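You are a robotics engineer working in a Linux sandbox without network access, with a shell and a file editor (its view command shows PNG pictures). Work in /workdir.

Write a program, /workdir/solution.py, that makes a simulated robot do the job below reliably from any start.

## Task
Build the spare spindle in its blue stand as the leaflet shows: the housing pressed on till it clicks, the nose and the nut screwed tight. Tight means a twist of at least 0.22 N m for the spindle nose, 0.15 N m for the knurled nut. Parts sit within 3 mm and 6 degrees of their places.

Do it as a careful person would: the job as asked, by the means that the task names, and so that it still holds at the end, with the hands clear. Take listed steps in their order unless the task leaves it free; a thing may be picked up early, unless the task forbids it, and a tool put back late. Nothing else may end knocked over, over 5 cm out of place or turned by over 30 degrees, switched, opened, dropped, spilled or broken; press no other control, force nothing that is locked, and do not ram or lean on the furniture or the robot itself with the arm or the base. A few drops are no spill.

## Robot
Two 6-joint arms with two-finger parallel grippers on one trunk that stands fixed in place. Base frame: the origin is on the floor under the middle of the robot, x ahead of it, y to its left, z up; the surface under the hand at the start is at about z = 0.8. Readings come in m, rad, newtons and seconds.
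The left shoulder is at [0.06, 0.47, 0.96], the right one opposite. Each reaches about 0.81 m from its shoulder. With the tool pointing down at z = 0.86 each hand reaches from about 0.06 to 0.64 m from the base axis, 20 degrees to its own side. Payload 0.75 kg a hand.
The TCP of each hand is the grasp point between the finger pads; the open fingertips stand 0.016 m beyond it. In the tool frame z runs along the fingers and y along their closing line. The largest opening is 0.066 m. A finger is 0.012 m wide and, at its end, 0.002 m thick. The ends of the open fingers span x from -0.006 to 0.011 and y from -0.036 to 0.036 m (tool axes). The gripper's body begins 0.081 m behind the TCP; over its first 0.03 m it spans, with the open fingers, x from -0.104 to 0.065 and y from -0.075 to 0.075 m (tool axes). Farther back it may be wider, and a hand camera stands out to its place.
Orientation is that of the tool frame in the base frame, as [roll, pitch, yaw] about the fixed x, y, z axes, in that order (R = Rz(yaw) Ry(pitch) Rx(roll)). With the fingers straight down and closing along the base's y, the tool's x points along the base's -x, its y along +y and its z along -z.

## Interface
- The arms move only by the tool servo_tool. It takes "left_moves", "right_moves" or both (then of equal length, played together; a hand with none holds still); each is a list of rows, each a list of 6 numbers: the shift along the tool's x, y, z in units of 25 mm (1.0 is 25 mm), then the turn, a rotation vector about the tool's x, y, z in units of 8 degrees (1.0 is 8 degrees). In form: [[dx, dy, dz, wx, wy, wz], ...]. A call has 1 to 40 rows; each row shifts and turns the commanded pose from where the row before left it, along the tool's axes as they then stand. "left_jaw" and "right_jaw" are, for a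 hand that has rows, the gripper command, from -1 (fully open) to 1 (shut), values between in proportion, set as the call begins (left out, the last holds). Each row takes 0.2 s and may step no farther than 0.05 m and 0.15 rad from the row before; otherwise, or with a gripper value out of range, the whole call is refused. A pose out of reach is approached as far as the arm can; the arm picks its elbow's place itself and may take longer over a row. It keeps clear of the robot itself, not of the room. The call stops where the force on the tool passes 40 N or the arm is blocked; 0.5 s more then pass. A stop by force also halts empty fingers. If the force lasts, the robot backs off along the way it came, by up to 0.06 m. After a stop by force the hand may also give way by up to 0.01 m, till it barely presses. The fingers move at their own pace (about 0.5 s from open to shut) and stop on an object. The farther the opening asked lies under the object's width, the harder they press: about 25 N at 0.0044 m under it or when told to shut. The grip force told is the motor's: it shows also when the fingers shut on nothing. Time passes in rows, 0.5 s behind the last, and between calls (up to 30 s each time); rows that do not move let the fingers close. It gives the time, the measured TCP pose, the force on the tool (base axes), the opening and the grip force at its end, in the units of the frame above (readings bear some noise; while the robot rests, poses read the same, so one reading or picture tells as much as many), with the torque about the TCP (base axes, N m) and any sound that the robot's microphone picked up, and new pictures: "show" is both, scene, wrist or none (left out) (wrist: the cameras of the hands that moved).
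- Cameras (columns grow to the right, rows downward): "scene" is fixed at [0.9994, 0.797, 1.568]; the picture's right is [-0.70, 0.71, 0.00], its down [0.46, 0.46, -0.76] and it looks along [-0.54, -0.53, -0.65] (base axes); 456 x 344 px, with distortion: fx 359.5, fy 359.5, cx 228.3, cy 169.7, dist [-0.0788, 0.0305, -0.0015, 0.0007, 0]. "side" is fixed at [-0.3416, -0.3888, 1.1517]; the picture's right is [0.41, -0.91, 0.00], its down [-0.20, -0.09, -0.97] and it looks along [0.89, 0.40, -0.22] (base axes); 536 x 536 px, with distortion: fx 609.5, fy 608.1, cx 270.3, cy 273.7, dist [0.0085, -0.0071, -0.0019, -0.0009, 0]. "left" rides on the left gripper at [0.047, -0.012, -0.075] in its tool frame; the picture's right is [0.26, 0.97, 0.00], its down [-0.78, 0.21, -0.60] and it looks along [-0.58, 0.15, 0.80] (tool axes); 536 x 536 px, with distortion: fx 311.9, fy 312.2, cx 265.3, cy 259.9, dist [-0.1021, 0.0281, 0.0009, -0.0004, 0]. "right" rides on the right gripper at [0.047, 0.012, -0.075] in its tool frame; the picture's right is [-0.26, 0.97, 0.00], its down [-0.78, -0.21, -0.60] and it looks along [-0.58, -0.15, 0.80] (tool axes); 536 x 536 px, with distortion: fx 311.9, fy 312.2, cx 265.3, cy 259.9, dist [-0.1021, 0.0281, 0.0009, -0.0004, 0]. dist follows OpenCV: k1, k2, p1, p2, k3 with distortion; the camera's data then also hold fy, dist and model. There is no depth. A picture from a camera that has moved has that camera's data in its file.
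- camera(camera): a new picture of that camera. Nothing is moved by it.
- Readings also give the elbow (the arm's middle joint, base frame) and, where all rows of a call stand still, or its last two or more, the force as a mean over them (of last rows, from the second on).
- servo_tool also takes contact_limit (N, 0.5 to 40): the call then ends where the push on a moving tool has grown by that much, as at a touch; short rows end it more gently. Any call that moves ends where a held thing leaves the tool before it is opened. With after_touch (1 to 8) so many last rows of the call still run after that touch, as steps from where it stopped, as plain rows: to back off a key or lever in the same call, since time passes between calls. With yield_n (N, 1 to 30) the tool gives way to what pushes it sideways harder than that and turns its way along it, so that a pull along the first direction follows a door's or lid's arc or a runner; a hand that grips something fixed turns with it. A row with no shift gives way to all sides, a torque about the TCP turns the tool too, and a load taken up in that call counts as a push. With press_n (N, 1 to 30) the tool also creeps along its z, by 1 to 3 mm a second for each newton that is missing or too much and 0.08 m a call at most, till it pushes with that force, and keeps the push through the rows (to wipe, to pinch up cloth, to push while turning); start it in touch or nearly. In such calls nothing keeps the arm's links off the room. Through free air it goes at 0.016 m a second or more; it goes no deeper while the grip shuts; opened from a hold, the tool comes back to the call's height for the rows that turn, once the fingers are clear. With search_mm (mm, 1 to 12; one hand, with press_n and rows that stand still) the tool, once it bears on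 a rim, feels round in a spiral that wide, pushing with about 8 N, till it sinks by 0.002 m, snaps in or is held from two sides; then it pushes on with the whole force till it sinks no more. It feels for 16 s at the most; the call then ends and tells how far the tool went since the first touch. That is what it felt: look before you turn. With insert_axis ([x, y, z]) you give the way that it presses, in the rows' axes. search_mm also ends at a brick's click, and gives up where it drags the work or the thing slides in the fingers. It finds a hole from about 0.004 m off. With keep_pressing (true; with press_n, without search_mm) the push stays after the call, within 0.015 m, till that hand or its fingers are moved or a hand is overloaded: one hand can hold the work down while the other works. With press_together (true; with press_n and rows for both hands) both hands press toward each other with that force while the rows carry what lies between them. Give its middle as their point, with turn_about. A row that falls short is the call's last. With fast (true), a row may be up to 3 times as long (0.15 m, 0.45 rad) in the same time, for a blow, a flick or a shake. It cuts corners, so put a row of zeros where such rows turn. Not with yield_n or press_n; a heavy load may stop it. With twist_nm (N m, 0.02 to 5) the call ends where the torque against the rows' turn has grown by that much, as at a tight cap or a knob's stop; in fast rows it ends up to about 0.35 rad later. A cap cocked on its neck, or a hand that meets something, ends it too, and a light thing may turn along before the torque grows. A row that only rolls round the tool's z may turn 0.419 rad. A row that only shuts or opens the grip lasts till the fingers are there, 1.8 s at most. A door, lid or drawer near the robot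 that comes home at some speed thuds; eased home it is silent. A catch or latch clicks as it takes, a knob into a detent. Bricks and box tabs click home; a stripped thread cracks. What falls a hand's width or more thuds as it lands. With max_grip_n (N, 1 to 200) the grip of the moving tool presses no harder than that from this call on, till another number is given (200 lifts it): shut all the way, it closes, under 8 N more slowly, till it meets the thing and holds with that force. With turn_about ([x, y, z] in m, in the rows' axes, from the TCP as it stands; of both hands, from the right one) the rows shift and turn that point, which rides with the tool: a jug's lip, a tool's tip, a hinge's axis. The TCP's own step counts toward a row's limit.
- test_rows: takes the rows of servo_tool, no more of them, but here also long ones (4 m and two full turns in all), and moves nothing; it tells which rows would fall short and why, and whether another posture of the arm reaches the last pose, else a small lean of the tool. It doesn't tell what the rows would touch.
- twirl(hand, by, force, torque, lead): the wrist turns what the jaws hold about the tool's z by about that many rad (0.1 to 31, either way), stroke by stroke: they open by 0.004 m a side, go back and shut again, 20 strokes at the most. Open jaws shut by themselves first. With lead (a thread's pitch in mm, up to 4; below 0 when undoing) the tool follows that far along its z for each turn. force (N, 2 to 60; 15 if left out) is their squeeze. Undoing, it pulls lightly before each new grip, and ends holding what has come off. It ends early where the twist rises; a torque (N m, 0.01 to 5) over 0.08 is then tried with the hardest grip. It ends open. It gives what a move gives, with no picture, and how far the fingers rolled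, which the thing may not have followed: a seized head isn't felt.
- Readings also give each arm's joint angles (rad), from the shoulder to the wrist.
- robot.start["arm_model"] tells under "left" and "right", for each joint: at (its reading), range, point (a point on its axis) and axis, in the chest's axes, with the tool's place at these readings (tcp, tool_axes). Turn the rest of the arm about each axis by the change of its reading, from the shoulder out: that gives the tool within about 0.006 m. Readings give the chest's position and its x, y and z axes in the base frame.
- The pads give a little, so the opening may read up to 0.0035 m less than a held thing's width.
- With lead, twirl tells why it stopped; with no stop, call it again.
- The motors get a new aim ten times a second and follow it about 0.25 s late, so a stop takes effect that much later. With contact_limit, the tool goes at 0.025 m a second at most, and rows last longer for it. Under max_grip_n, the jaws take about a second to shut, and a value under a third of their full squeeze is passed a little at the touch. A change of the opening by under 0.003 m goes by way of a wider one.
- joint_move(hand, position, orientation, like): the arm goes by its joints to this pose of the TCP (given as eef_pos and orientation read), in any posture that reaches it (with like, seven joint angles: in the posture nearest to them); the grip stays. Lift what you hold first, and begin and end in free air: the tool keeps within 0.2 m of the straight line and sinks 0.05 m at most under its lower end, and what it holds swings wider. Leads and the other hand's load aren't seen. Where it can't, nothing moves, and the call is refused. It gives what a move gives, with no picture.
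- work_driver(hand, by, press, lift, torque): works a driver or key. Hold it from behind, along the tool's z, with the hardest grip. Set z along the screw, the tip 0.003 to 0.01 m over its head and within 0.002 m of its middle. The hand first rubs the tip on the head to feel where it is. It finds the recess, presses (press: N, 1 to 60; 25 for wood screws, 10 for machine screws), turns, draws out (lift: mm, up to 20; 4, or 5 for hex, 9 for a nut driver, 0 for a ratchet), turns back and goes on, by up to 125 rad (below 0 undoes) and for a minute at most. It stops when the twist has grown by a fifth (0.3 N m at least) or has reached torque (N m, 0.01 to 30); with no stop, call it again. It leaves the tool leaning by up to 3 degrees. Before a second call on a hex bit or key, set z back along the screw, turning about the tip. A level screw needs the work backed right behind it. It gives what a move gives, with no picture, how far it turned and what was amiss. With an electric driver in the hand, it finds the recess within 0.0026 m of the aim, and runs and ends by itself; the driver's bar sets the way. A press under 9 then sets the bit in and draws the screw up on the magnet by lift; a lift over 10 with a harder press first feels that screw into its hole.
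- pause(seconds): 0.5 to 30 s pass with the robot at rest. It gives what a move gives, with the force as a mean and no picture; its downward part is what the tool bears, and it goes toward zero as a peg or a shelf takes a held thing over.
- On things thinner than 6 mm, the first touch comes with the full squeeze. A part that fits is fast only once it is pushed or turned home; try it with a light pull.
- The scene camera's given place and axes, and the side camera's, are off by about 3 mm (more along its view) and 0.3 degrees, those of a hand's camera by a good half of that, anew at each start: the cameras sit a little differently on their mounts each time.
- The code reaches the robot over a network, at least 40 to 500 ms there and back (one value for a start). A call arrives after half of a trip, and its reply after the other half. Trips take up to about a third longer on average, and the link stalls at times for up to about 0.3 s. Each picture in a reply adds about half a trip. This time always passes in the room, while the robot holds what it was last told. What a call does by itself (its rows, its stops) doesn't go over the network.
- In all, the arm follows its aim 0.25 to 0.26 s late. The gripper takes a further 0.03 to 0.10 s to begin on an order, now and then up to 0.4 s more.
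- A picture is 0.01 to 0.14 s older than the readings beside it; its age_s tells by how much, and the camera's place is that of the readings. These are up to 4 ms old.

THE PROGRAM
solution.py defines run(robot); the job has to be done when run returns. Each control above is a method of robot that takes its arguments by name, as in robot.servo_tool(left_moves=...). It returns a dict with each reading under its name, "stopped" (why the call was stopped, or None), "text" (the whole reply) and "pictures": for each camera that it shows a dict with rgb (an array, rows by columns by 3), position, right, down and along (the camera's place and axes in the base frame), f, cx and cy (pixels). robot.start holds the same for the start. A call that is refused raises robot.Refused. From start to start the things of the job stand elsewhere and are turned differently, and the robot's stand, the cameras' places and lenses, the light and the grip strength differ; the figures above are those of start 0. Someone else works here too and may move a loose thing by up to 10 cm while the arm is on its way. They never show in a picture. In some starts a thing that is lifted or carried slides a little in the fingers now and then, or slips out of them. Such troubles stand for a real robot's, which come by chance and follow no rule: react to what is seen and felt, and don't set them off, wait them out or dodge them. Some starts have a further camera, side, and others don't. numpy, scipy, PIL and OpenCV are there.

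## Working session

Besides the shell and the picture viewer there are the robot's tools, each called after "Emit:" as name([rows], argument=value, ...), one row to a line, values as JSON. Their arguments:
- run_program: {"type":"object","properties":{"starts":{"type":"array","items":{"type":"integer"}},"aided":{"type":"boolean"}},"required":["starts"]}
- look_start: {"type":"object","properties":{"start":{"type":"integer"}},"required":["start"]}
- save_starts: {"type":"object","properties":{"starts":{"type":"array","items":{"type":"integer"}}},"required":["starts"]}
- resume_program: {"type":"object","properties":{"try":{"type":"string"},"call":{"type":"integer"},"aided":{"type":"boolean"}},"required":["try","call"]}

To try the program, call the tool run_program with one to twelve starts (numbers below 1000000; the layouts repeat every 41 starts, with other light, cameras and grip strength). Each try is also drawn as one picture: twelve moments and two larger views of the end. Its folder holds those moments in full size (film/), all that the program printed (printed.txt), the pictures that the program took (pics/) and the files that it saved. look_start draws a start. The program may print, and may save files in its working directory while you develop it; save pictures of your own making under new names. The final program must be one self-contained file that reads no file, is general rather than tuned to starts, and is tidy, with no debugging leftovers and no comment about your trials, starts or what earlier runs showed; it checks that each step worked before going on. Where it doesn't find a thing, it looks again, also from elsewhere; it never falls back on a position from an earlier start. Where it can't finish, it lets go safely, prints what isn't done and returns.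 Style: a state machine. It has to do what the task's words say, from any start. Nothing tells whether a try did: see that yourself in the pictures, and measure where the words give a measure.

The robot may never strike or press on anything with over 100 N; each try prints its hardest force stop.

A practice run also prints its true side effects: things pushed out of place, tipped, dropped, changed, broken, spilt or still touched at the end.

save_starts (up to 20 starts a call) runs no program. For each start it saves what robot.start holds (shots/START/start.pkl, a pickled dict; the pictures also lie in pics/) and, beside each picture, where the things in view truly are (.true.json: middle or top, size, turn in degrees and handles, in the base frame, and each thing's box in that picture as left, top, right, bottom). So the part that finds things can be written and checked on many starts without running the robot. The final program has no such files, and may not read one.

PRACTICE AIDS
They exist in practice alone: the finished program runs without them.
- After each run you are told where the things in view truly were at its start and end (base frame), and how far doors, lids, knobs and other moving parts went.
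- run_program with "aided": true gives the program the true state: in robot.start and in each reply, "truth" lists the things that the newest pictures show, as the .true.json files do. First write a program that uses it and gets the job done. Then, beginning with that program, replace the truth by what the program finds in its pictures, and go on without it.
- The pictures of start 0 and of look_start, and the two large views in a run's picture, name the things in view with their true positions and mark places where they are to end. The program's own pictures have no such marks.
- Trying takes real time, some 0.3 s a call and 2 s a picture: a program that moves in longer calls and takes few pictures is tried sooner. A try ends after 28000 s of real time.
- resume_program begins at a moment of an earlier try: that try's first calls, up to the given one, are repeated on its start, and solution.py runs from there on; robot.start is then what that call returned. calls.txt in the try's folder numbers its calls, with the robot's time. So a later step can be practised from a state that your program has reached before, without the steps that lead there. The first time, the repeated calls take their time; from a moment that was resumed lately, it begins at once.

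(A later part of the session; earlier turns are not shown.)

Emit:
run_program(starts=[245,249,250,255,259,263,266,267,270,276,277,279])

```text
start 245: the program ran to its end; ended at 1413 s after 613 calls; force stops 0; side effects: none; picture: runs/061_start245/film.png
truly, at the start (base frame, m): rear cover middle [0.412, -0.164, 0.823], turned 108.0 degrees; small bearing middle [0.249, 0.023, 0.806], turned -103.0 degrees; rotor middle [0.475, 0.215, 0.89], turned -90.0 degrees; cooling fan middle [0.302, 0.135, 0.815], turned -105.0 degrees; large bearing middle [0.25, -0.08, 0.806], turned 4.0 degrees; dust ring middle [0.47, -0.286, 0.814], turned 102.0 degrees; brass collet middle [0.308, -0.154, 0.819], turned -9.0 degrees; long trimming burr middle [0.485, -0.23, 0.835], turned -90.0 degrees; motor housing middle [0.453, 0.092, 0.847], turned -93.0 degrees; spindle nose middle [0.378, -0.318, 0.823], turned 54.0 degrees; knurled nut middle [0.278, -0.198, 0.821], turned -125.0 degrees; spindle build stand middle [0.395, -0.01, 0.826], turned -90.0 degrees; spindle kit board middle [0.4, -0.01, 0.82], turned -90.0 degrees; toggle clamp lever middle [0.629, -0.097, 0.917], turned to -0.0 degrees (shut 0.0, open 62.0); carbon offcut middle [0.715, -0.279, 0.911], turned -90.0 degrees; black router burr middle [0.69, 0.181, 0.85], turned 0.0 degrees
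truly, at the end (base frame, m): rear cover middle [0.394, -0.009, 0.848], turned 108.0 degrees; small bearing middle [0.394, -0.009, 0.861], turned -56.0 degrees; rotor middle [0.394, -0.009, 0.917], turned 170.0 degrees; cooling fan middle [0.393, -0.009, 0.932], turned -155.0 degrees; large bearing middle [0.394, -0.009, 0.943], turned -120.0 degrees; dust ring middle [0.394, -0.009, 0.96], turned -179.0 degrees; brass collet middle [0.394, -0.009, 0.994], turned -67.0 degrees; long trimming burr middle [0.394, -0.009, 1.01], turned -71.0 degrees; motor housing middle [0.394, -0.009, 0.892], turned -112.0 degrees; spindle nose middle [0.394, -0.009, 0.937], turned -148.0 degrees; knurled nut middle [0.394, -0.009, 0.995], turned -151.0 degrees; spindle leaflet middle [0.395, 0.54, 0.933], turned -89.0 degrees; spindle build stand middle [0.394, -0.009, 0.826], turned -90.0 degrees; spindle kit board middle [0.399, -0.009, 0.82], turned -90.0 degrees
truly, parts that move: toggle clamp lever turns from 0 (shut) to 62 (open) degrees: -0 at the start, -0 to -0 on the way, -0 at the end; toggle clamp arm turns from -1 (shut) to 100 (open) degrees: 0 at the start, 0 to 0 on the way, 0 at the end
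The rear cover is in place.
The small bearing is in place.
The rotor is in place.
The motor housing is in place.
The cooling fan is in place.
The large bearing is in place.
The spindle nose took a twist of 0.29 N m.
The spindle nose is in place.
The dust ring is in place.
GRIP: the brass collet is not where it was
The brass collet is in place.
The long trimming burr is in place.
The knurled nut took a twist of 0.24 N m.
The knurled nut is in place.
The spindle is built.

start 249: the program ran to its end; ended at 1516 s after 707 calls; force stops 0; side effects: none; picture: runs/061_start249/film.png
truly, at the start (base frame, m): rear cover middle [0.431, 0.057, 0.823], turned 17.0 degrees; small bearing middle [0.396, -0.098, 0.806], turned -24.0 degrees; rotor middle [0.625, 0.265, 0.89], turned -90.0 degrees; cooling fan middle [0.463, 0.189, 0.815], turned -93.0 degrees; large bearing middle [0.398, 0.128, 0.806], turned 169.0 degrees; dust ring middle [0.476, -0.187, 0.814], turned 135.0 degrees; brass collet middle [0.45, -0.084, 0.819], turned -160.0 degrees; long trimming burr middle [0.635, -0.18, 0.835], turned -90.0 degrees; motor housing middle [0.43, 0.296, 0.847], turned -85.0 degrees; spindle nose middle [0.564, -0.085, 0.828], turned -70.0 degrees; knurled nut middle [0.524, -0.267, 0.811], turned 142.0 degrees; spindle build stand middle [0.545, 0.04, 0.826], turned -90.0 degrees; spindle kit board middle [0.55, 0.04, 0.82], turned -90.0 degrees
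truly, at the end (base frame, m): rear cover middle [0.545, 0.04, 0.848], turned 32.0 degrees; small bearing middle [0.545, 0.04, 0.861], turned -133.0 degrees; rotor middle [0.545, 0.04, 0.917], turned 17.0 degrees; cooling fan middle [0.545, 0.04, 0.932], turned -23.0 degrees; large bearing middle [0.545, 0.04, 0.943], turned 127.0 degrees; dust ring middle [0.545, 0.04, 0.96], turned 100.0 degrees; brass collet middle [0.545, 0.041, 0.994], turned 26.0 degrees; long trimming burr middle [0.545, 0.041, 1.01], turned 142.0 degrees; motor housing middle [0.545, 0.04, 0.892], turned 137.0 degrees; spindle nose middle [0.545, 0.04, 0.937], turned -6.0 degrees; knurled nut middle [0.545, 0.04, 0.995], turned -13.0 degrees
truly, parts that move: toggle clamp lever turns from 0 (shut) to 62 (open) degrees: -0 at the start, -0 to -0 on the way, -0 at the end; toggle clamp arm turns from -1 (shut) to 100 (open) degrees: 0 at the start, 0 to 0 on the way, 0 at the end
The rear cover is in place.
The small bearing is in place.
The rotor is in place.
The motor housing is in place.
The cooling fan is in place.
The large bearing is in place.
The spindle nose took a twist of 0.29 N m.
The spindle nose is in place.
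The dust ring is in place.
The brass collet is in place.
The long trimming burr is in place.
The knurled nut took a twist of 0.13 N m.
The knurled nut is in place.
Not done: the knurled nut may not be tight, as the fingers slipped over 0.13 N m.

start 250: the program ran to its end; ended at 1265 s after 579 calls; force stops 0; side effects: none; picture: runs/061_start250/film.png
truly, at the start (base frame, m): rear cover middle [0.277, 0.139, 0.823], turned -131.0 degrees; small bearing middle [0.257, -0.118, 0.813], turned -89.0 degrees; rotor middle [0.475, 0.115, 0.89], turned -90.0 degrees; cooling fan middle [0.323, 0.027, 0.815], turned -81.0 degrees; large bearing middle [0.386, -0.42, 0.806], turned -132.0 degrees; dust ring middle [0.357, -0.193, 0.814], turned 98.0 degrees; brass collet middle [0.452, -0.397, 0.809], turned 12.0 degrees; long trimming burr middle [0.485, -0.33, 0.835], turned -90.0 degrees; motor housing middle [0.411, 0.009, 0.847], turned -26.0 degrees; spindle nose middle [0.26, -0.379, 0.824], turned -151.0 degrees; knurled nut middle [0.244, -0.311, 0.811], turned 18.0 degrees; spindle build stand middle [0.395, -0.11, 0.826], turned -90.0 degrees; spindle kit board middle [0.4, -0.11, 0.82], turned -90.0 degrees; toggle clamp lever middle [0.629, -0.197, 0.917], turned to -0.0 degrees (shut 0.0, open 62.0); black router burr middle [0.69, 0.081, 0.85], turned 0.0 degrees; collet nut middle [0.69, 0.108, 0.85], turned 0.0 degrees
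truly, at the end (base frame, m): rear cover middle [0.394, -0.11, 0.848], turned -154.0 degrees; small bearing middle [0.394, -0.11, 0.861], turned -85.0 degrees; rotor middle [0.395, -0.11, 0.917], turned 145.0 degrees; cooling fan middle [0.394, -0.11, 0.932], turned -122.0 degrees; large bearing middle [0.394, -0.11, 0.943], turned 48.0 degrees; dust ring middle [0.394, -0.11, 0.96], turned 79.0 degrees; brass collet middle [0.395, -0.11, 0.994], turned 26.0 degrees; long trimming burr middle [0.395, -0.11, 1.01], turned -102.0 degrees; motor housing middle [0.394, -0.11, 0.892], turned -13.0 degrees; spindle nose middle [0.394, -0.11, 0.937], turned 123.0 degrees; knurled nut middle [0.395, -0.11, 0.995], turned -170.0 degrees; spindle leaflet middle [0.395, 0.427, 0.933], turned -88.0 degrees; spindle build stand middle [0.395, -0.11, 0.826], turned -90.0 degrees; spindle kit board middle [0.4, -0.11, 0.82], turned -90.0 degrees
truly, parts that move: toggle clamp lever turns from 0 (shut) to 62 (open) degrees: -0 at the start, -0 to -0 on the way, -0 at the end; toggle clamp arm turns from -1 (shut) to 100 (open) degrees: 0 at the start, 0 to 0 on the way, 0 at the end
The rear cover is in place.
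The small bearing is in place.
The rotor is in place.
The motor housing is in place.
The cooling fan is in place.
The large bearing is in place.
The spindle nose took a twist of 0.29 N m.
The spindle nose is in place.
The dust ring is in place.
The brass collet is in place.
The long trimming burr is in place.
The knurled nut took a twist of 0.24 N m.
The knurled nut is in place.
The spindle is built.

start 255: the program ran to its end; ended at 1392 s after 680 calls; force stops 0; side effects: none; picture: runs/061_start255/film.png
truly, at the start (base frame, m): rear cover middle [0.331, 0.042, 0.823], turned 24.0 degrees; small bearing middle [0.407, 0.041, 0.816], turned 126.0 degrees; rotor middle [0.525, 0.165, 0.89], turned -90.0 degrees; cooling fan middle [0.439, 0.188, 0.815], turned -34.0 degrees; large bearing middle [0.489, -0.244, 0.816], turned 109.0 degrees; dust ring middle [0.488, -0.323, 0.814], turned -175.0 degrees; brass collet middle [0.289, -0.226, 0.809], turned -29.0 degrees; long trimming burr middle [0.535, -0.28, 0.835], turned -90.0 degrees; motor housing middle [0.324, 0.161, 0.847], turned 10.0 degrees; spindle nose middle [0.323, -0.071, 0.828], turned -4.0 degrees; knurled nut middle [0.497, -0.184, 0.821], turned -129.0 degrees; spindle build stand middle [0.445, -0.06, 0.826], turned -90.0 degrees; spindle kit board middle [0.45, -0.06, 0.82], turned -90.0 degrees; toggle clamp lever middle [0.679, -0.147, 0.917], turned to -0.0 degrees (shut 0.0, open 62.0); spindle leaflet middle [0.414, 0.458, 0.933], turned -86.0 degrees; black router burr middle [0.74, 0.131, 0.85], turned 0.0 degrees
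truly, at the end (base frame, m): rear cover middle [0.445, -0.06, 0.848], turned 11.0 degrees; small bearing middle [0.445, -0.06, 0.861], turned 15.0 degrees; rotor middle [0.445, -0.06, 0.917], turned -12.0 degrees; cooling fan middle [0.445, -0.06, 0.932], turned -13.0 degrees; large bearing middle [0.445, -0.06, 0.943], turned 177.0 degrees; dust ring middle [0.445, -0.06, 0.96], turned -59.0 degrees; brass collet middle [0.445, -0.06, 0.994], turned 68.0 degrees; long trimming burr middle [0.445, -0.06, 1.01], turned 97.0 degrees; motor housing middle [0.445, -0.06, 0.892], turned 145.0 degrees; spindle nose middle [0.445, -0.06, 0.937], turned -29.0 degrees; knurled nut middle [0.445, -0.06, 0.995], turned 11.0 degrees; spindle leaflet middle [0.415, 0.459, 0.933], turned -86.0 degrees; spindle build stand middle [0.445, -0.06, 0.826], turned -90.0 degrees; spindle kit board middle [0.45, -0.06, 0.82], turned -90.0 degrees
truly, parts that move: toggle clamp lever turns from 0 (shut) to 62 (open) degrees: -0 at the start, -0 to -0 on the way, -0 at the end; toggle clamp arm turns from -1 (shut) to 100 (open) degrees: 0 at the start, 0 to 0 on the way, 0 at the end
The rear cover is in place.
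ALIGN: the small bearing slipped out of the right hand
The small bearing is in place.
The rotor is in place.
The motor housing is in place.
The cooling fan is in place.
The large bearing is in place.
The spindle nose took a twist of 0.29 N m.
The spindle nose is in place.
The dust ring is in place.
The brass collet is in place.
The long trimming burr is in place.
The knurled nut took a twist of 0.22 N m.
The knurled nut is in place.
The spindle is built.

start 259: the program ran to its end; ended at 1410 s after 639 calls; force stops 0; side effects: none; picture: runs/061_start259/film.png
truly, at the start (base frame, m): rear cover middle [0.372, 0.006, 0.823], turned -42.0 degrees; small bearing middle [0.314, -0.127, 0.813], turned -21.0 degrees; rotor middle [0.525, 0.065, 0.89], turned -90.0 degrees; cooling fan middle [0.451, 0.07, 0.815], turned -58.0 degrees; large bearing middle [0.327, -0.206, 0.816], turned 95.0 degrees; dust ring middle [0.524, -0.307, 0.814], turned -51.0 degrees; brass collet middle [0.524, -0.183, 0.819], turned -42.0 degrees; long trimming burr middle [0.535, -0.38, 0.835], turned -90.0 degrees; motor housing middle [0.473, -0.006, 0.847], turned -19.0 degrees; spindle nose middle [0.454, -0.272, 0.828], turned 72.0 degrees; knurled nut middle [0.504, -0.467, 0.812], turned -52.0 degrees; spindle build stand middle [0.445, -0.16, 0.826], turned -90.0 degrees; toggle clamp lever middle [0.679, -0.247, 0.917], turned to -0.0 degrees (shut 0.0, open 62.0); spindle kit board middle [0.45, -0.16, 0.82], turned -90.0 degrees; carbon offcut middle [0.765, -0.429, 0.911], turned -90.0 degrees; spindle leaflet middle [0.45, 0.398, 0.933], turned -85.0 degrees
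truly, at the end (base frame, m): rear cover middle [0.444, -0.159, 0.848], turned -68.0 degrees; small bearing middle [0.444, -0.159, 0.861], turned -178.0 degrees; rotor middle [0.443, -0.159, 0.917], turned 0.0 degrees; cooling fan middle [0.443, -0.159, 0.932], turned 98.0 degrees; large bearing middle [0.444, -0.159, 0.943], turned 41.0 degrees; dust ring middle [0.443, -0.159, 0.96], turned -46.0 degrees; long trimming burr middle [0.444, -0.159, 1.01], turned 92.0 degrees; motor housing middle [0.444, -0.159, 0.892], turned -32.0 degrees; spindle nose middle [0.444, -0.159, 0.937], turned 81.0 degrees; knurled nut middle [0.443, -0.159, 0.995], turned -48.0 degrees; spindle leaflet middle [0.45, 0.398, 0.933], turned -85.0 degrees; spindle build stand middle [0.444, -0.16, 0.826], turned -90.0 degrees; spindle kit board middle [0.45, -0.16, 0.82], turned -90.0 degrees
truly, parts that move: toggle clamp lever turns from 0 (shut) to 62 (open) degrees: -0 at the start, -0 to -0 on the way, -0 at the end; toggle clamp arm turns from -1 (shut) to 100 (open) degrees: 0 at the start, 0 to 0 on the way, 0 at the end
GRIP: the rear cover is not where it was
The rear cover is in place.
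The small bearing is in place.
The rotor is in place.
The motor housing is in place.
The cooling fan is in place.
The large bearing is in place.
The spindle nose took a twist of 0.29 N m.
The spindle nose is in place.
The dust ring is in place.
The brass collet is in place.
The long trimming burr is in place.
The knurled nut took a twist of 0.17 N m.
The knurled nut is in place.
The spindle is built.

start 263: the program ran to its end; ended at 1860 s after 925 calls; force stops 0; side effects: none; picture: runs/061_start263/film.png
truly, at the start (base frame, m): rear cover middle [0.43, 0.207, 0.823], turned 162.0 degrees; small bearing middle [0.554, 0.152, 0.816], turned -47.0 degrees; rotor middle [0.625, 0.265, 0.89], turned -90.0 degrees; cooling fan middle [0.51, 0.242, 0.815], turned -74.0 degrees; large bearing middle [0.511, -0.188, 0.816], turned 75.0 degrees; dust ring middle [0.415, -0.114, 0.812], turned 24.0 degrees; brass collet middle [0.49, -0.255, 0.809], turned -31.0 degrees; long trimming burr middle [0.635, -0.18, 0.835], turned -90.0 degrees; motor housing middle [0.401, -0.033, 0.843], turned 86.0 degrees; spindle nose middle [0.61, -0.085, 0.828], turned -90.0 degrees; knurled nut middle [0.398, 0.097, 0.811], turned -150.0 degrees; spindle build stand middle [0.545, 0.04, 0.826], turned -90.0 degrees; spindle kit board middle [0.55, 0.04, 0.82], turned -90.0 degrees
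truly, at the end (base frame, m): rear cover middle [0.545, 0.04, 0.848], turned 136.0 degrees; small bearing middle [0.545, 0.04, 0.861], turned -74.0 degrees; rotor middle [0.545, 0.04, 0.917], turned -173.0 degrees; cooling fan middle [0.544, 0.04, 0.932], turned 156.0 degrees; large bearing middle [0.545, 0.04, 0.943], turned 15.0 degrees; dust ring middle [0.545, 0.04, 0.96], turned -89.0 degrees; brass collet middle [0.545, 0.04, 0.994], turned 143.0 degrees; long trimming burr middle [0.545, 0.04, 1.01], turned -50.0 degrees; motor housing middle [0.545, 0.04, 0.892], turned 135.0 degrees; spindle nose middle [0.545, 0.04, 0.937], turned -50.0 degrees; knurled nut middle [0.545, 0.04, 0.995], turned -68.0 degrees
truly, parts that move: toggle clamp lever turns from 0 (shut) to 62 (open) degrees: -0 at the start, -0 to -0 on the way, -0 at the end; toggle clamp arm turns from -1 (shut) to 100 (open) degrees: 0 at the start, 0 to 0 on the way, 0 at the end
The rear cover is in place.
The small bearing is in place.
The rotor is in place.
The motor housing is in place.
The cooling fan is in place.
The large bearing is in place.
The spindle nose took a twist of 0.29 N m.
The spindle nose is in place.
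The dust ring is in place.
The brass collet is in place.
The long trimming burr is in place.
The knurled nut took a twist of 0.24 N m.
The knurled nut is in place.
The spindle is built.

start 266: the program ran to its end; ended at 1308 s after 625 calls; force stops 0; side effects: none; picture: runs/061_start266/film.png
truly, at the start (base frame, m): rear cover middle [0.387, 0.07, 0.823], turned -84.0 degrees; small bearing middle [0.44, 0.307, 0.816], turned -4.0 degrees; rotor middle [0.575, 0.315, 0.89], turned -90.0 degrees; cooling fan middle [0.384, 0.367, 0.815], turned -135.0 degrees; large bearing middle [0.463, -0.188, 0.816], turned 33.0 degrees; dust ring middle [0.402, -0.037, 0.814], turned 21.0 degrees; brass collet middle [0.453, -0.071, 0.819], turned 44.0 degrees; long trimming burr middle [0.585, -0.13, 0.835], turned -90.0 degrees; motor housing middle [0.515, 0.25, 0.847], turned -172.0 degrees; spindle nose middle [0.572, -0.05, 0.828], turned 14.0 degrees; knurled nut middle [0.355, -0.168, 0.815], turned 41.0 degrees; spindle build stand middle [0.495, 0.09, 0.826], turned -90.0 degrees; spindle kit board middle [0.5, 0.09, 0.82], turned -90.0 degrees; toggle clamp lever middle [0.729, 0.003, 0.917], turned to -0.0 degrees (shut 0.0, open 62.0)
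truly, at the end (base frame, m): rear cover middle [0.496, 0.089, 0.848], turned -75.0 degrees; small bearing middle [0.496, 0.089, 0.861], turned -65.0 degrees; rotor middle [0.496, 0.089, 0.917], turned 30.0 degrees; cooling fan middle [0.496, 0.089, 0.932], turned -91.0 degrees; large bearing middle [0.496, 0.089, 0.943], turned 87.0 degrees; dust ring middle [0.496, 0.089, 0.96], turned 39.0 degrees; brass collet middle [0.496, 0.089, 0.994], turned -110.0 degrees; long trimming burr middle [0.496, 0.089, 1.01], turned 158.0 degrees; motor housing middle [0.496, 0.089, 0.892], turned 152.0 degrees; spindle nose middle [0.496, 0.089, 0.937], turned 32.0 degrees; knurled nut middle [0.496, 0.089, 0.995], turned 65.0 degrees
truly, parts that move: toggle clamp lever turns from 0 (shut) to 62 (open) degrees: -0 at the start, -0 to -0 on the way, -0 at the end; toggle clamp arm turns from -1 (shut) to 100 (open) degrees: 0 at the start, 0 to 0 on the way, 0 at the end
LIFT: the rear cover slipped out of the left hand
The rear cover is in place.
The small bearing is in place.
The rotor is in place.
The motor housing is in place.
The cooling fan is in place.
The large bearing is in place.
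LIFT: the spindle nose slipped out of the right hand
The spindle nose took a twist of 0.29 N m.
The spindle nose is in place.
The dust ring is in place.
The brass collet is in place.
The long trimming burr is in place.
The knurled nut took a twist of 0.22 N m.
The knurled nut is in place.
The spindle is built.

start 267: the program ran to its end; ended at 1822 s after 698 calls; force stops 0; side effects: none; picture: runs/061_start267/film.png
truly, at the start (base frame, m): rear cover middle [0.36, 0.145, 0.82], turned -30.0 degrees; small bearing middle [0.411, -0.126, 0.816], turned -8.0 degrees; rotor middle [0.575, 0.115, 0.89], turned -90.0 degrees; cooling fan middle [0.352, -0.135, 0.81], turned 34.0 degrees; large bearing middle [0.387, -0.387, 0.816], turned -9.0 degrees; dust ring middle [0.355, -0.205, 0.804], turned -140.0 degrees; brass collet middle [0.549, -0.28, 0.819], turned -137.0 degrees; long trimming burr middle [0.585, -0.33, 0.835], turned -90.0 degrees; motor housing middle [0.532, 0.025, 0.847], turned -95.0 degrees; spindle nose middle [0.579, -0.384, 0.828], turned 56.0 degrees; knurled nut middle [0.536, -0.206, 0.821], turned -19.0 degrees; spindle build stand middle [0.495, -0.11, 0.826], turned -90.0 degrees; spindle kit board middle [0.5, -0.11, 0.82], turned -90.0 degrees; spindle leaflet middle [0.465, 0.445, 0.933], turned -85.0 degrees
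truly, at the end (base frame, m): rear cover middle [0.494, -0.11, 0.848], turned 48.0 degrees; small bearing middle [0.494, -0.11, 0.861], turned -10.0 degrees; rotor middle [0.494, -0.11, 0.917], turned -100.0 degrees; cooling fan middle [0.494, -0.11, 0.932], turned -35.0 degrees; large bearing middle [0.494, -0.11, 0.943], turned -130.0 degrees; dust ring middle [0.494, -0.11, 0.96], turned -116.0 degrees; brass collet middle [0.494, -0.11, 0.994], turned 8.0 degrees; long trimming burr middle [0.494, -0.11, 1.01], turned -2.0 degrees; motor housing middle [0.494, -0.11, 0.892], turned -88.0 degrees; spindle nose middle [0.494, -0.11, 0.937], turned 165.0 degrees; knurled nut middle [0.494, -0.11, 0.995], turned 41.0 degrees; spindle leaflet middle [0.465, 0.445, 0.933], turned -85.0 degrees; spindle build stand middle [0.495, -0.11, 0.826], turned -90.0 degrees
truly, parts that move: toggle clamp lever turns from 0 (shut) to 62 (open) degrees: -0 at the start, -0 to -0 on the way, -0 at the end; toggle clamp arm turns from -1 (shut) to 100 (open) degrees: 0 at the start, 0 to 0 on the way, 0 at the end
The rear cover is in place.
The small bearing is in place.
LIFT: the rotor slipped out of the left hand
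The rotor is in place.
ALIGN: the right arm was stopped: stopped in row 6 (right hand): the arm was blocked; the commanded pose is now the measured one
ALIGN: the right arm was stopped: stopped in row 9 (right hand): the arm was blocked; the commanded pose is now the measured one
ALIGN: the right arm was stopped: stopped in row 6 (right hand): the arm was blocked; the commanded pose is now the measured one
ALIGN: the right arm was stopped: stopped in row 6 (right hand): the arm was blocked; the commanded pose is now the measured one
SET_DOWN: the right arm was stopped: stopped in row 5 (right hand): the arm was blocked; the commanded pose is now the measured one
ALIGN: the right arm was stopped: stopped in row 6 (right hand): the arm was blocked; the commanded pose is now the measured one
ALIGN: the right arm was stopped: stopped in row 6 (right hand): the arm was blocked; the commanded pose is now the measured one
ALIGN: the right arm was stopped: stopped in row 11 (right hand): the arm was blocked (hand on something outside); the commanded pose is now the measured one
ALIGN: the right arm was stopped: stopped in row 8 (right hand): the arm was blocked (hand on something outside); the commanded pose is now the measured one
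SET_DOWN: the right arm was stopped: stopped in row 5 (right hand): the arm was blocked; the commanded pose is now the measured one
The motor housing is in place.
The cooling fan is in place.
The large bearing is in place.
The spindle nose took a twist of 0.29 N m.
The spindle nose is in place.
The dust ring is in place.
The brass collet is in place.
The long trimming burr is in place.
The knurled nut took a twist of 0.20 N m.
The knurled nut is in place.
The spindle is built.

start 270: the program ran to its end; ended at 1330 s after 574 calls; force stops 0; side effects: sp ring on the floor; picture: runs/061_start270/film.png
truly, at the start (base frame, m): rear cover middle [0.372, 0.145, 0.823], turned -35.0 degrees; small bearing middle [0.364, 0.24, 0.813], turned -79.0 degrees; rotor middle [0.575, 0.265, 0.89], turned -90.0 degrees; cooling fan middle [0.536, 0.156, 0.815], turned -16.0 degrees; large bearing middle [0.514, -0.134, 0.816], turned 39.0 degrees; dust ring middle [0.354, -0.132, 0.804], turned 146.0 degrees; brass collet middle [0.42, -0.246, 0.809], turned -30.0 degrees; long trimming burr middle [0.585, -0.18, 0.835], turned -90.0 degrees; motor housing middle [0.39, 0.057, 0.847], turned -179.0 degrees; spindle nose middle [0.524, -0.264, 0.823], turned 106.0 degrees; knurled nut middle [0.523, -0.083, 0.821], turned -102.0 degrees; spindle build stand middle [0.495, 0.04, 0.826], turned -90.0 degrees; spindle kit board middle [0.5, 0.04, 0.82], turned -90.0 degrees; toggle clamp lever middle [0.729, -0.047, 0.917], turned to -0.0 degrees (shut 0.0, open 62.0)
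truly, at the end (base frame, m): rear cover middle [0.495, 0.04, 0.848], turned -17.0 degrees; small bearing middle [0.495, 0.04, 0.861], turned 66.0 degrees; rotor middle [0.495, 0.04, 0.917], turned -148.0 degrees; cooling fan middle [0.495, 0.039, 0.932], turned -35.0 degrees; large bearing middle [0.495, 0.04, 0.943], turned 110.0 degrees; dust ring middle [0.188, -0.194, 0.004], turned -24.0 degrees; brass collet middle [0.42, -0.246, 0.809], turned -30.0 degrees; long trimming burr middle [0.585, -0.18, 0.835], turned -90.0 degrees; motor housing middle [0.495, 0.04, 0.892], turned -115.0 degrees; spindle nose middle [0.495, 0.04, 0.937], turned -136.0 degrees; knurled nut middle [0.523, -0.083, 0.821], turned -102.0 degrees
truly, parts that move: toggle clamp lever turns from 0 (shut) to 62 (open) degrees: -0 at the start, -0 to -0 on the way, -0 at the end; toggle clamp arm turns from -1 (shut) to 100 (open) degrees: 0 at the start, 0 to 0 on the way, 0 at the end
The rear cover is in place.
The small bearing is in place.
The rotor is in place.
The motor housing is in place.
The cooling fan is in place.
The large bearing is in place.
The spindle nose took a twist of 0.29 N m.
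The spindle nose is in place.
GRIP: the dust ring is not where it was
Not done: the dust ring is not finished; the brass collet is not finished; the long trimming burr is not finished; the knurled nut is not finished.

start 276: the program ran to its end; ended at 1214 s after 611 calls; force stops 0; side effects: none; picture: runs/061_start276/film.png
truly, at the start (base frame, m): rear cover middle [0.283, 0.049, 0.823], turned -95.0 degrees; small bearing middle [0.275, 0.119, 0.816], turned -72.0 degrees; rotor middle [0.475, 0.215, 0.89], turned -90.0 degrees; cooling fan middle [0.297, 0.3, 0.805], turned -178.0 degrees; large bearing middle [0.314, -0.298, 0.813], turned -154.0 degrees; dust ring middle [0.353, -0.158, 0.814], turned 45.0 degrees; brass collet middle [0.333, -0.228, 0.819], turned -159.0 degrees; long trimming burr middle [0.485, -0.23, 0.835], turned -90.0 degrees; motor housing middle [0.419, 0.109, 0.847], turned 2.0 degrees; spindle nose middle [0.464, -0.305, 0.825], turned -49.0 degrees; knurled nut middle [0.445, -0.119, 0.821], turned -32.0 degrees; spindle build stand middle [0.395, -0.01, 0.826], turned -90.0 degrees; spindle kit board middle [0.4, -0.01, 0.82], turned -90.0 degrees; toggle clamp lever middle [0.629, -0.097, 0.917], turned to -0.0 degrees (shut 0.0, open 62.0); carbon offcut middle [0.715, -0.279, 0.911], turned -90.0 degrees; toggle clamp arm middle [0.768, -0.097, 0.916], turned to 0.0 degrees (shut -1.0, open 100.0)
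truly, at the end (base frame, m): rear cover middle [0.394, -0.01, 0.848], turned -116.0 degrees; small bearing middle [0.394, -0.01, 0.861], turned -94.0 degrees; rotor middle [0.395, -0.01, 0.917], turned -176.0 degrees; cooling fan middle [0.394, -0.01, 0.932], turned 65.0 degrees; large bearing middle [0.394, -0.01, 0.943], turned -6.0 degrees; dust ring middle [0.394, -0.01, 0.96], turned 44.0 degrees; brass collet middle [0.395, -0.01, 0.994], turned -132.0 degrees; long trimming burr middle [0.395, -0.01, 1.01], turned -44.0 degrees; motor housing middle [0.394, -0.01, 0.892], turned -21.0 degrees; spindle nose middle [0.394, -0.01, 0.937], turned 103.0 degrees; knurled nut middle [0.395, -0.01, 0.995], turned -40.0 degrees; spindle leaflet middle [0.364, 0.548, 0.933], turned -91.0 degrees; spindle build stand middle [0.395, -0.01, 0.826], turned -90.0 degrees
truly, parts that move: toggle clamp lever turns from 0 (shut) to 62 (open) degrees: -0 at the start, -0 to -0 on the way, -0 at the end; toggle clamp arm turns from -1 (shut) to 100 (open) degrees: 0 at the start, 0 to 0 on the way, 0 at the end
The rear cover is in place.
The small bearing is in place.
The rotor is in place.
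The motor housing is in place.
The cooling fan is in place.
The large bearing is in place.
ALIGN: the spindle nose slipped out of the right hand
The spindle nose took a twist of 0.29 N m.
The spindle nose is in place.
The dust ring is in place.
ALIGN: the brass collet slipped out of the right hand
The brass collet is in place.
The long trimming burr is in place.
The knurled nut took a twist of 0.24 N m.
The knurled nut is in place.
The spindle is built.

start 277: the program ran to its end; ended at 1524 s after 662 calls; force stops 0; side effects: none; picture: runs/061_start277/film.png
truly, at the start (base frame, m): rear cover middle [0.561, -0.211, 0.823], turned 164.0 degrees; small bearing middle [0.415, 0.076, 0.816], turned 95.0 degrees; rotor middle [0.575, 0.165, 0.89], turned -90.0 degrees; cooling fan middle [0.392, 0.202, 0.815], turned 66.0 degrees; large bearing middle [0.458, 0.124, 0.816], turned 88.0 degrees; dust ring middle [0.371, -0.209, 0.814], turned -10.0 degrees; brass collet middle [0.338, -0.094, 0.809], turned -45.0 degrees; long trimming burr middle [0.585, -0.28, 0.835], turned -90.0 degrees; motor housing middle [0.555, 0.065, 0.847], turned -90.0 degrees; spindle nose middle [0.354, -0.032, 0.824], turned 83.0 degrees; knurled nut middle [0.463, -0.366, 0.812], turned 177.0 degrees; spindle build stand middle [0.495, -0.06, 0.826], turned -90.0 degrees; spindle kit board middle [0.5, -0.06, 0.82], turned -90.0 degrees; toggle clamp lever middle [0.729, -0.147, 0.917], turned to -0.0 degrees (shut 0.0, open 62.0)
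truly, at the end (base frame, m): rear cover middle [0.495, -0.06, 0.848], turned 174.0 degrees; small bearing middle [0.495, -0.06, 0.861], turned 64.0 degrees; rotor middle [0.495, -0.06, 0.917], turned -145.0 degrees; cooling fan middle [0.496, -0.06, 0.932], turned -66.0 degrees; large bearing middle [0.495, -0.06, 0.943], turned -104.0 degrees; dust ring middle [0.495, -0.06, 0.96], turned -130.0 degrees; brass collet middle [0.495, -0.06, 0.994], turned -145.0 degrees; long trimming burr middle [0.495, -0.06, 1.01], turned -60.0 degrees; motor housing middle [0.495, -0.06, 0.892], turned -102.0 degrees; spindle nose middle [0.495, -0.06, 0.937], turned -22.0 degrees; knurled nut middle [0.495, -0.06, 0.995], turned -42.0 degrees; spindle leaflet middle [0.482, 0.452, 0.933], turned -89.0 degrees
truly, parts that move: toggle clamp lever turns from 0 (shut) to 62 (open) degrees: -0 at the start, -0 to -0 on the way, -0 at the end; toggle clamp arm turns from -1 (shut) to 100 (open) degrees: 0 at the start, 0 to 0 on the way, 0 at the end
The rear cover is in place.
The small bearing is in place.
The rotor is in place.
The motor housing is in place.
The cooling fan is in place.
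The large bearing is in place.
The spindle nose took a twist of 0.29 N m.
The spindle nose is in place.
The dust ring is in place.
The brass collet is in place.
The long trimming burr is in place.
The knurled nut took a twist of 0.19 N m.
The knurled nut is in place.
The spindle is built.

start 279: the program ran to its end; ended at 1374 s after 632 calls; force stops 0; side effects: none; picture: runs/061_start279/film.png
truly, at the start (base frame, m): rear cover middle [0.38, 0.098, 0.823], turned 71.0 degrees; small bearing middle [0.468, -0.003, 0.816], turned -166.0 degrees; rotor middle [0.575, 0.315, 0.89], turned -90.0 degrees; cooling fan middle [0.408, 0.334, 0.815], turned 117.0 degrees; large bearing middle [0.434, -0.098, 0.816], turned -162.0 degrees; dust ring middle [0.552, -0.218, 0.804], turned -142.0 degrees; brass collet middle [0.539, -0.09, 0.819], turned 79.0 degrees; long trimming burr middle [0.585, -0.13, 0.835], turned -90.0 degrees; motor housing middle [0.5, 0.206, 0.847], turned -17.0 degrees; spindle nose middle [0.56, -0.035, 0.828], turned -90.0 degrees; knurled nut middle [0.459, -0.157, 0.821], turned -11.0 degrees; spindle build stand middle [0.495, 0.09, 0.826], turned -90.0 degrees; spindle kit board middle [0.5, 0.09, 0.82], turned -90.0 degrees; spindle leaflet middle [0.486, 0.616, 0.933], turned -85.0 degrees; toggle clamp lever middle [0.729, 0.003, 0.917], turned to -0.0 degrees (shut 0.0, open 62.0); black router burr middle [0.79, 0.281, 0.85], turned 0.0 degrees
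truly, at the end (base frame, m): rear cover middle [0.495, 0.089, 0.848], turned 65.0 degrees; small bearing middle [0.495, 0.089, 0.861], turned -136.0 degrees; rotor middle [0.495, 0.089, 0.917], turned 28.0 degrees; cooling fan middle [0.495, 0.089, 0.932], turned 156.0 degrees; large bearing middle [0.495, 0.089, 0.943], turned 83.0 degrees; dust ring middle [0.495, 0.089, 0.96], turned -39.0 degrees; brass collet middle [0.495, 0.089, 0.994], turned 11.0 degrees; long trimming burr middle [0.494, 0.089, 1.01], turned 168.0 degrees; motor housing middle [0.495, 0.089, 0.892], turned -9.0 degrees; spindle nose middle [0.495, 0.089, 0.937], turned -48.0 degrees; knurled nut middle [0.495, 0.089, 0.995], turned -169.0 degrees
truly, parts that move: toggle clamp lever turns from 0 (shut) to 62 (open) degrees: -0 at the start, -0 to -0 on the way, -0 at the end; toggle clamp arm turns from -1 (shut) to 100 (open) degrees: 0 at the start, 0 to 0 on the way, 0 at the end
The rear cover is in place.
The small bearing is in place.
The rotor is in place.
The motor housing is in place.
The cooling fan is in place.
The large bearing is in place.
The spindle nose took a twist of 0.29 N m.
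The spindle nose is in place.
The dust ring is in place.
The brass collet is in place.
The long trimming burr is in place.
The knurled nut took a twist of 0.22 N m.
The knurled nut is in place.
The spindle is built.
```

```bash
cd /workdir; cmp solution.py ckpt/solution_061.py && echo same; diff -r src ckpt/src_061 && echo srcsame; ls runs | tail -15; cat runs/061_start270/printed.txt; ls runs/061_start270/pics | tail -60; tail -80 runs/061_start270/calls.txt | cut -c1-220
```

```text
same
srcsame
060_start240
060_start241
060_start244
061_start245
061_start249
061_start250
061_start255
061_start259
061_start263
061_start266
061_start267
061_start270
061_start276
061_start277
061_start279
The rear cover is in place.
The small bearing is in place.
The rotor is in place.
The motor housing is in place.
The cooling fan is in place.
The large bearing is in place.
The spindle nose took a twist of 0.29 N m.
The spindle nose is in place.
GRIP: the dust ring is not where it was
Not done: the dust ring is not finished; the brass collet is not finished; the long trimming burr is not finished; the knurled nut is not finished.
585_right.json
585_right.png
587_right.json
587_right.png
591_left.json
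591_left.png
593_left.json
593_left.png
596_left.json
596_left.png
598_left.json
598_left.png
600_left.json
600_left.png
602_left.json
602_left.png
605_right.json
605_right.png
607_right.json
607_right.png
609_right.json
609_right.png
611_right.json
611_right.png
613_right.json
613_right.png
615_right.json
615_right.png
619_left.json
619_left.png
619_right.json
619_right.png
620_left.json
620_left.png
620_right.json
620_right.png
621_left.json
621_left.png
621_right.json
621_right.png
622_left.json
622_left.png
622_right.json
622_right.png
623_left.json
623_left.png
623_right.json
623_right.png
624_left.json
624_left.png
624_right.json
624_right.png
625_left.json
625_left.png
625_right.json
625_right.png
628_right.json
628_right.png
630_right.json
630_right.png
495 1105.8 s servo_tool
496 1106.8 s servo_tool
497 1107.8 s servo_tool
498 1108.7 s servo_tool
499 1109.7 s servo_tool
500 1110.7 s servo_tool
501 1111.7 s servo_tool
502 1117.6 s servo_tool
503 1121.5 s servo_tool
504 1122.2 s servo_tool
505 1126.5 s servo_tool
506 1127.2 s servo_tool
507 1132.8 s servo_tool
508 1138.3 s servo_tool
509 1139.0 s servo_tool
510 1142.2 s servo_tool
511 1143.0 s servo_tool
512 1148.4 s servo_tool
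513 1149.2 s servo_tool
514 1151.9 s servo_tool
515 1152.7 s servo_tool
516 1155.2 s servo_tool
517 1156.0 s servo_tool
518 1160.2 s servo_tool
519 1160.9 s servo_tool
520 1168.5 s servo_tool
521 1174.7 s servo_tool
522 1175.5 s servo_tool
523 1177.9 s servo_tool
524 1178.6 s servo_tool
525 1181.2 s servo_tool
526 1182.0 s servo_tool
527 1185.5 s servo_tool
528 1186.3 s servo_tool
529 1188.0 s servo_tool
530 1188.8 s servo_tool
531 1192.6 s servo_tool
532 1193.4 s servo_tool
533 1210.4 s servo_tool
534 1211.2 s servo_tool
535 1217.6 s servo_tool
536 1218.3 s servo_tool
537 1220.8 s servo_tool
538 1221.6 s servo_tool
539 1225.8 s servo_tool
540 1226.6 s servo_tool
541 1229.8 s servo_tool
542 1230.5 s servo_tool
543 1233.5 s servo_tool
544 1234.3 s servo_tool
545 1242.0 s servo_tool
546 1242.7 s servo_tool
547 1250.9 s servo_tool
548 1257.0 s servo_tool
549 1257.8 s servo_tool
550 1260.8 s servo_tool
551 1261.6 s servo_tool
552 1269.3 s servo_tool
553 1270.1 s servo_tool
554 1274.1 s servo_tool
555 1274.9 s servo_tool
556 1279.5 s servo_tool
557 1280.2 s servo_tool
558 1283.0 s servo_tool
559 1283.8 s servo_tool
560 1300.0 s servo_tool
561 1302.2 s servo_tool
562 1303.0 s servo_tool
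563 1304.0 s servo_tool
564 1304.9 s servo_tool
565 1305.9 s servo_tool
566 1306.8 s servo_tool
567 1307.7 s servo_tool
568 1308.7 s servo_tool
569 1314.5 s servo_tool
570 1318.3 s servo_tool
571 1319.1 s servo_tool
572 1323.3 s servo_tool
573 1324.1 s servo_tool
574 1329.5 s servo_tool
```

```bash
cd /workdir; ls runs/061_start270; cat dev/mont58.py; grep -n -v servo_tool runs/061_start270/calls.txt | tail -40; ls runs/061_start270/pics | grep png | tr '\n' ' ' | tail -c 3500; ls runs/061_start270/film
```

```text
calls.txt
film
film.png
pics
printed.txt
solution.py
import sys,cv2,numpy as np
run=sys.argv[1]; out=sys.argv[2]; names=sys.argv[3:]
ims=[]
for n in names:
    im=cv2.imread(f'runs/{run}/pics/{n}.png'); im=cv2.resize(im[60:400,100:440],(400,400),interpolation=cv2.INTER_CUBIC)
    im=np.clip(255*(im/255.)**0.7,0,255).astype(np.uint8)
    cv2.putText(im,n,(5,20),0,0.7,(0,255,255),2); ims.append(im)
while len(ims)%4: ims.append(ims[0]*0)
cv2.imwrite(out,np.vstack([np.hstack(ims[i:i+4]) for i in range(0,len(ims),4)]))
000_left.png 000_right.png 000_scene.png 000_side.png 005_left.png 007_left.png 010_left.png 013_left.png 015_left.png 018_left.png 023_right.png 025_right.png 028_right.png 031_right.png 033_right.png 036_right.png 042_left.png 045_left.png 052_left.png 058_left.png 058_right.png 061_left.png 061_right.png 072_left.png 072_right.png 077_left.png 077_right.png 081_left.png 084_left.png 089_left.png 092_left.png 098_left.png 103_left.png 103_right.png 106_left.png 106_right.png 116_left.png 116_right.png 121_left.png 121_right.png 126_left.png 129_left.png 135_left.png 139_left.png 139_right.png 143_left.png 143_right.png 157_left.png 157_right.png 161_left.png 161_right.png 166_left.png 169_left.png 175_left.png 179_left.png 179_right.png 183_left.png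 183_right.png 208_left.png 208_right.png 215_left.png 215_right.png 220_left.png 223_left.png 229_left.png 233_left.png 233_right.png 236_left.png 236_right.png 252_left.png 252_right.png 256_left.png 256_right.png 261_right.png 264_right.png 269_right.png 274_left.png 274_right.png 277_left.png 277_right.png 289_left.png 289_right.png 294_left.png 294_right.png 297_right.png 299_right.png 303_right.png 306_right.png 311_right.png 315_left.png 315_right.png 319_left.png 319_right.png 337_left.png 337_right.png 341_left.png 341_right.png 346_right.png 348_right.png 354_left.png 356_left.png 403_left.png 403_right.png 408_right.png 411_right.png 420_right.png 422_right.png 426_left.png 428_left.png 430_left.png 432_left.png 434_left.png 436_left.png 439_right.png 441_right.png 444_right.png 446_right.png 448_right.png 450_right.png 453_left.png 456_left.png 458_left.png 460_left.png 462_left.png 464_left.png 467_right.png 469_right.png 471_right.png 474_right.png 476_right.png 478_right.png 481_left.png 481_right.png 482_left.png 482_right.png 483_left.png 483_right.png 484_left.png 484_right.png 485_left.png 485_right.png 486_left.png 486_right.png 487_left.png 487_right.png 490_right.png 493_right.png 496_left.png 498_left.png 500_left.png 502_left.png 504_left.png 506_left.png 510_right.png 512_right.png 514_right.png 516_right.png 518_right.png 520_right.png 523_left.png 525_left.png 527_left.png 530_left.png 532_left.png 534_left.png 537_right.png 539_right.png 541_right.png 543_right.png 545_right.png 549_left.png 549_right.png 550_left.png 550_right.png 551_left.png 551_right.png 552_left.png 552_right.png 553_left.png 553_right.png 554_left.png 554_right.png 555_left.png 555_right.png 558_right.png 560_right.png 563_left.png 565_left.png 567_left.png 569_left.png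 571_left.png 573_left.png 577_right.png 579_right.png 581_right.png 583_right.png 585_right.png 587_right.png 591_left.png 593_left.png 596_left.png 598_left.png 600_left.png 602_left.png 605_right.png 607_right.png 609_right.png 611_right.png 613_right.png 615_right.png 619_left.png 619_right.png 620_left.png 620_right.png 621_left.png 621_right.png 622_left.png 622_right.png 623_left.png 623_right.png 624_left.png 624_right.png 625_left.png 625_right.png 628_right.png 630_right.png 00_0s.png
01_45s.png
02_100s.png
03_141s.png
04_209s.png
05_297s.png
06_464s.png
07_638s.png
08_839s.png
09_985s.png
10_1161s.png
11_1330s.png
```

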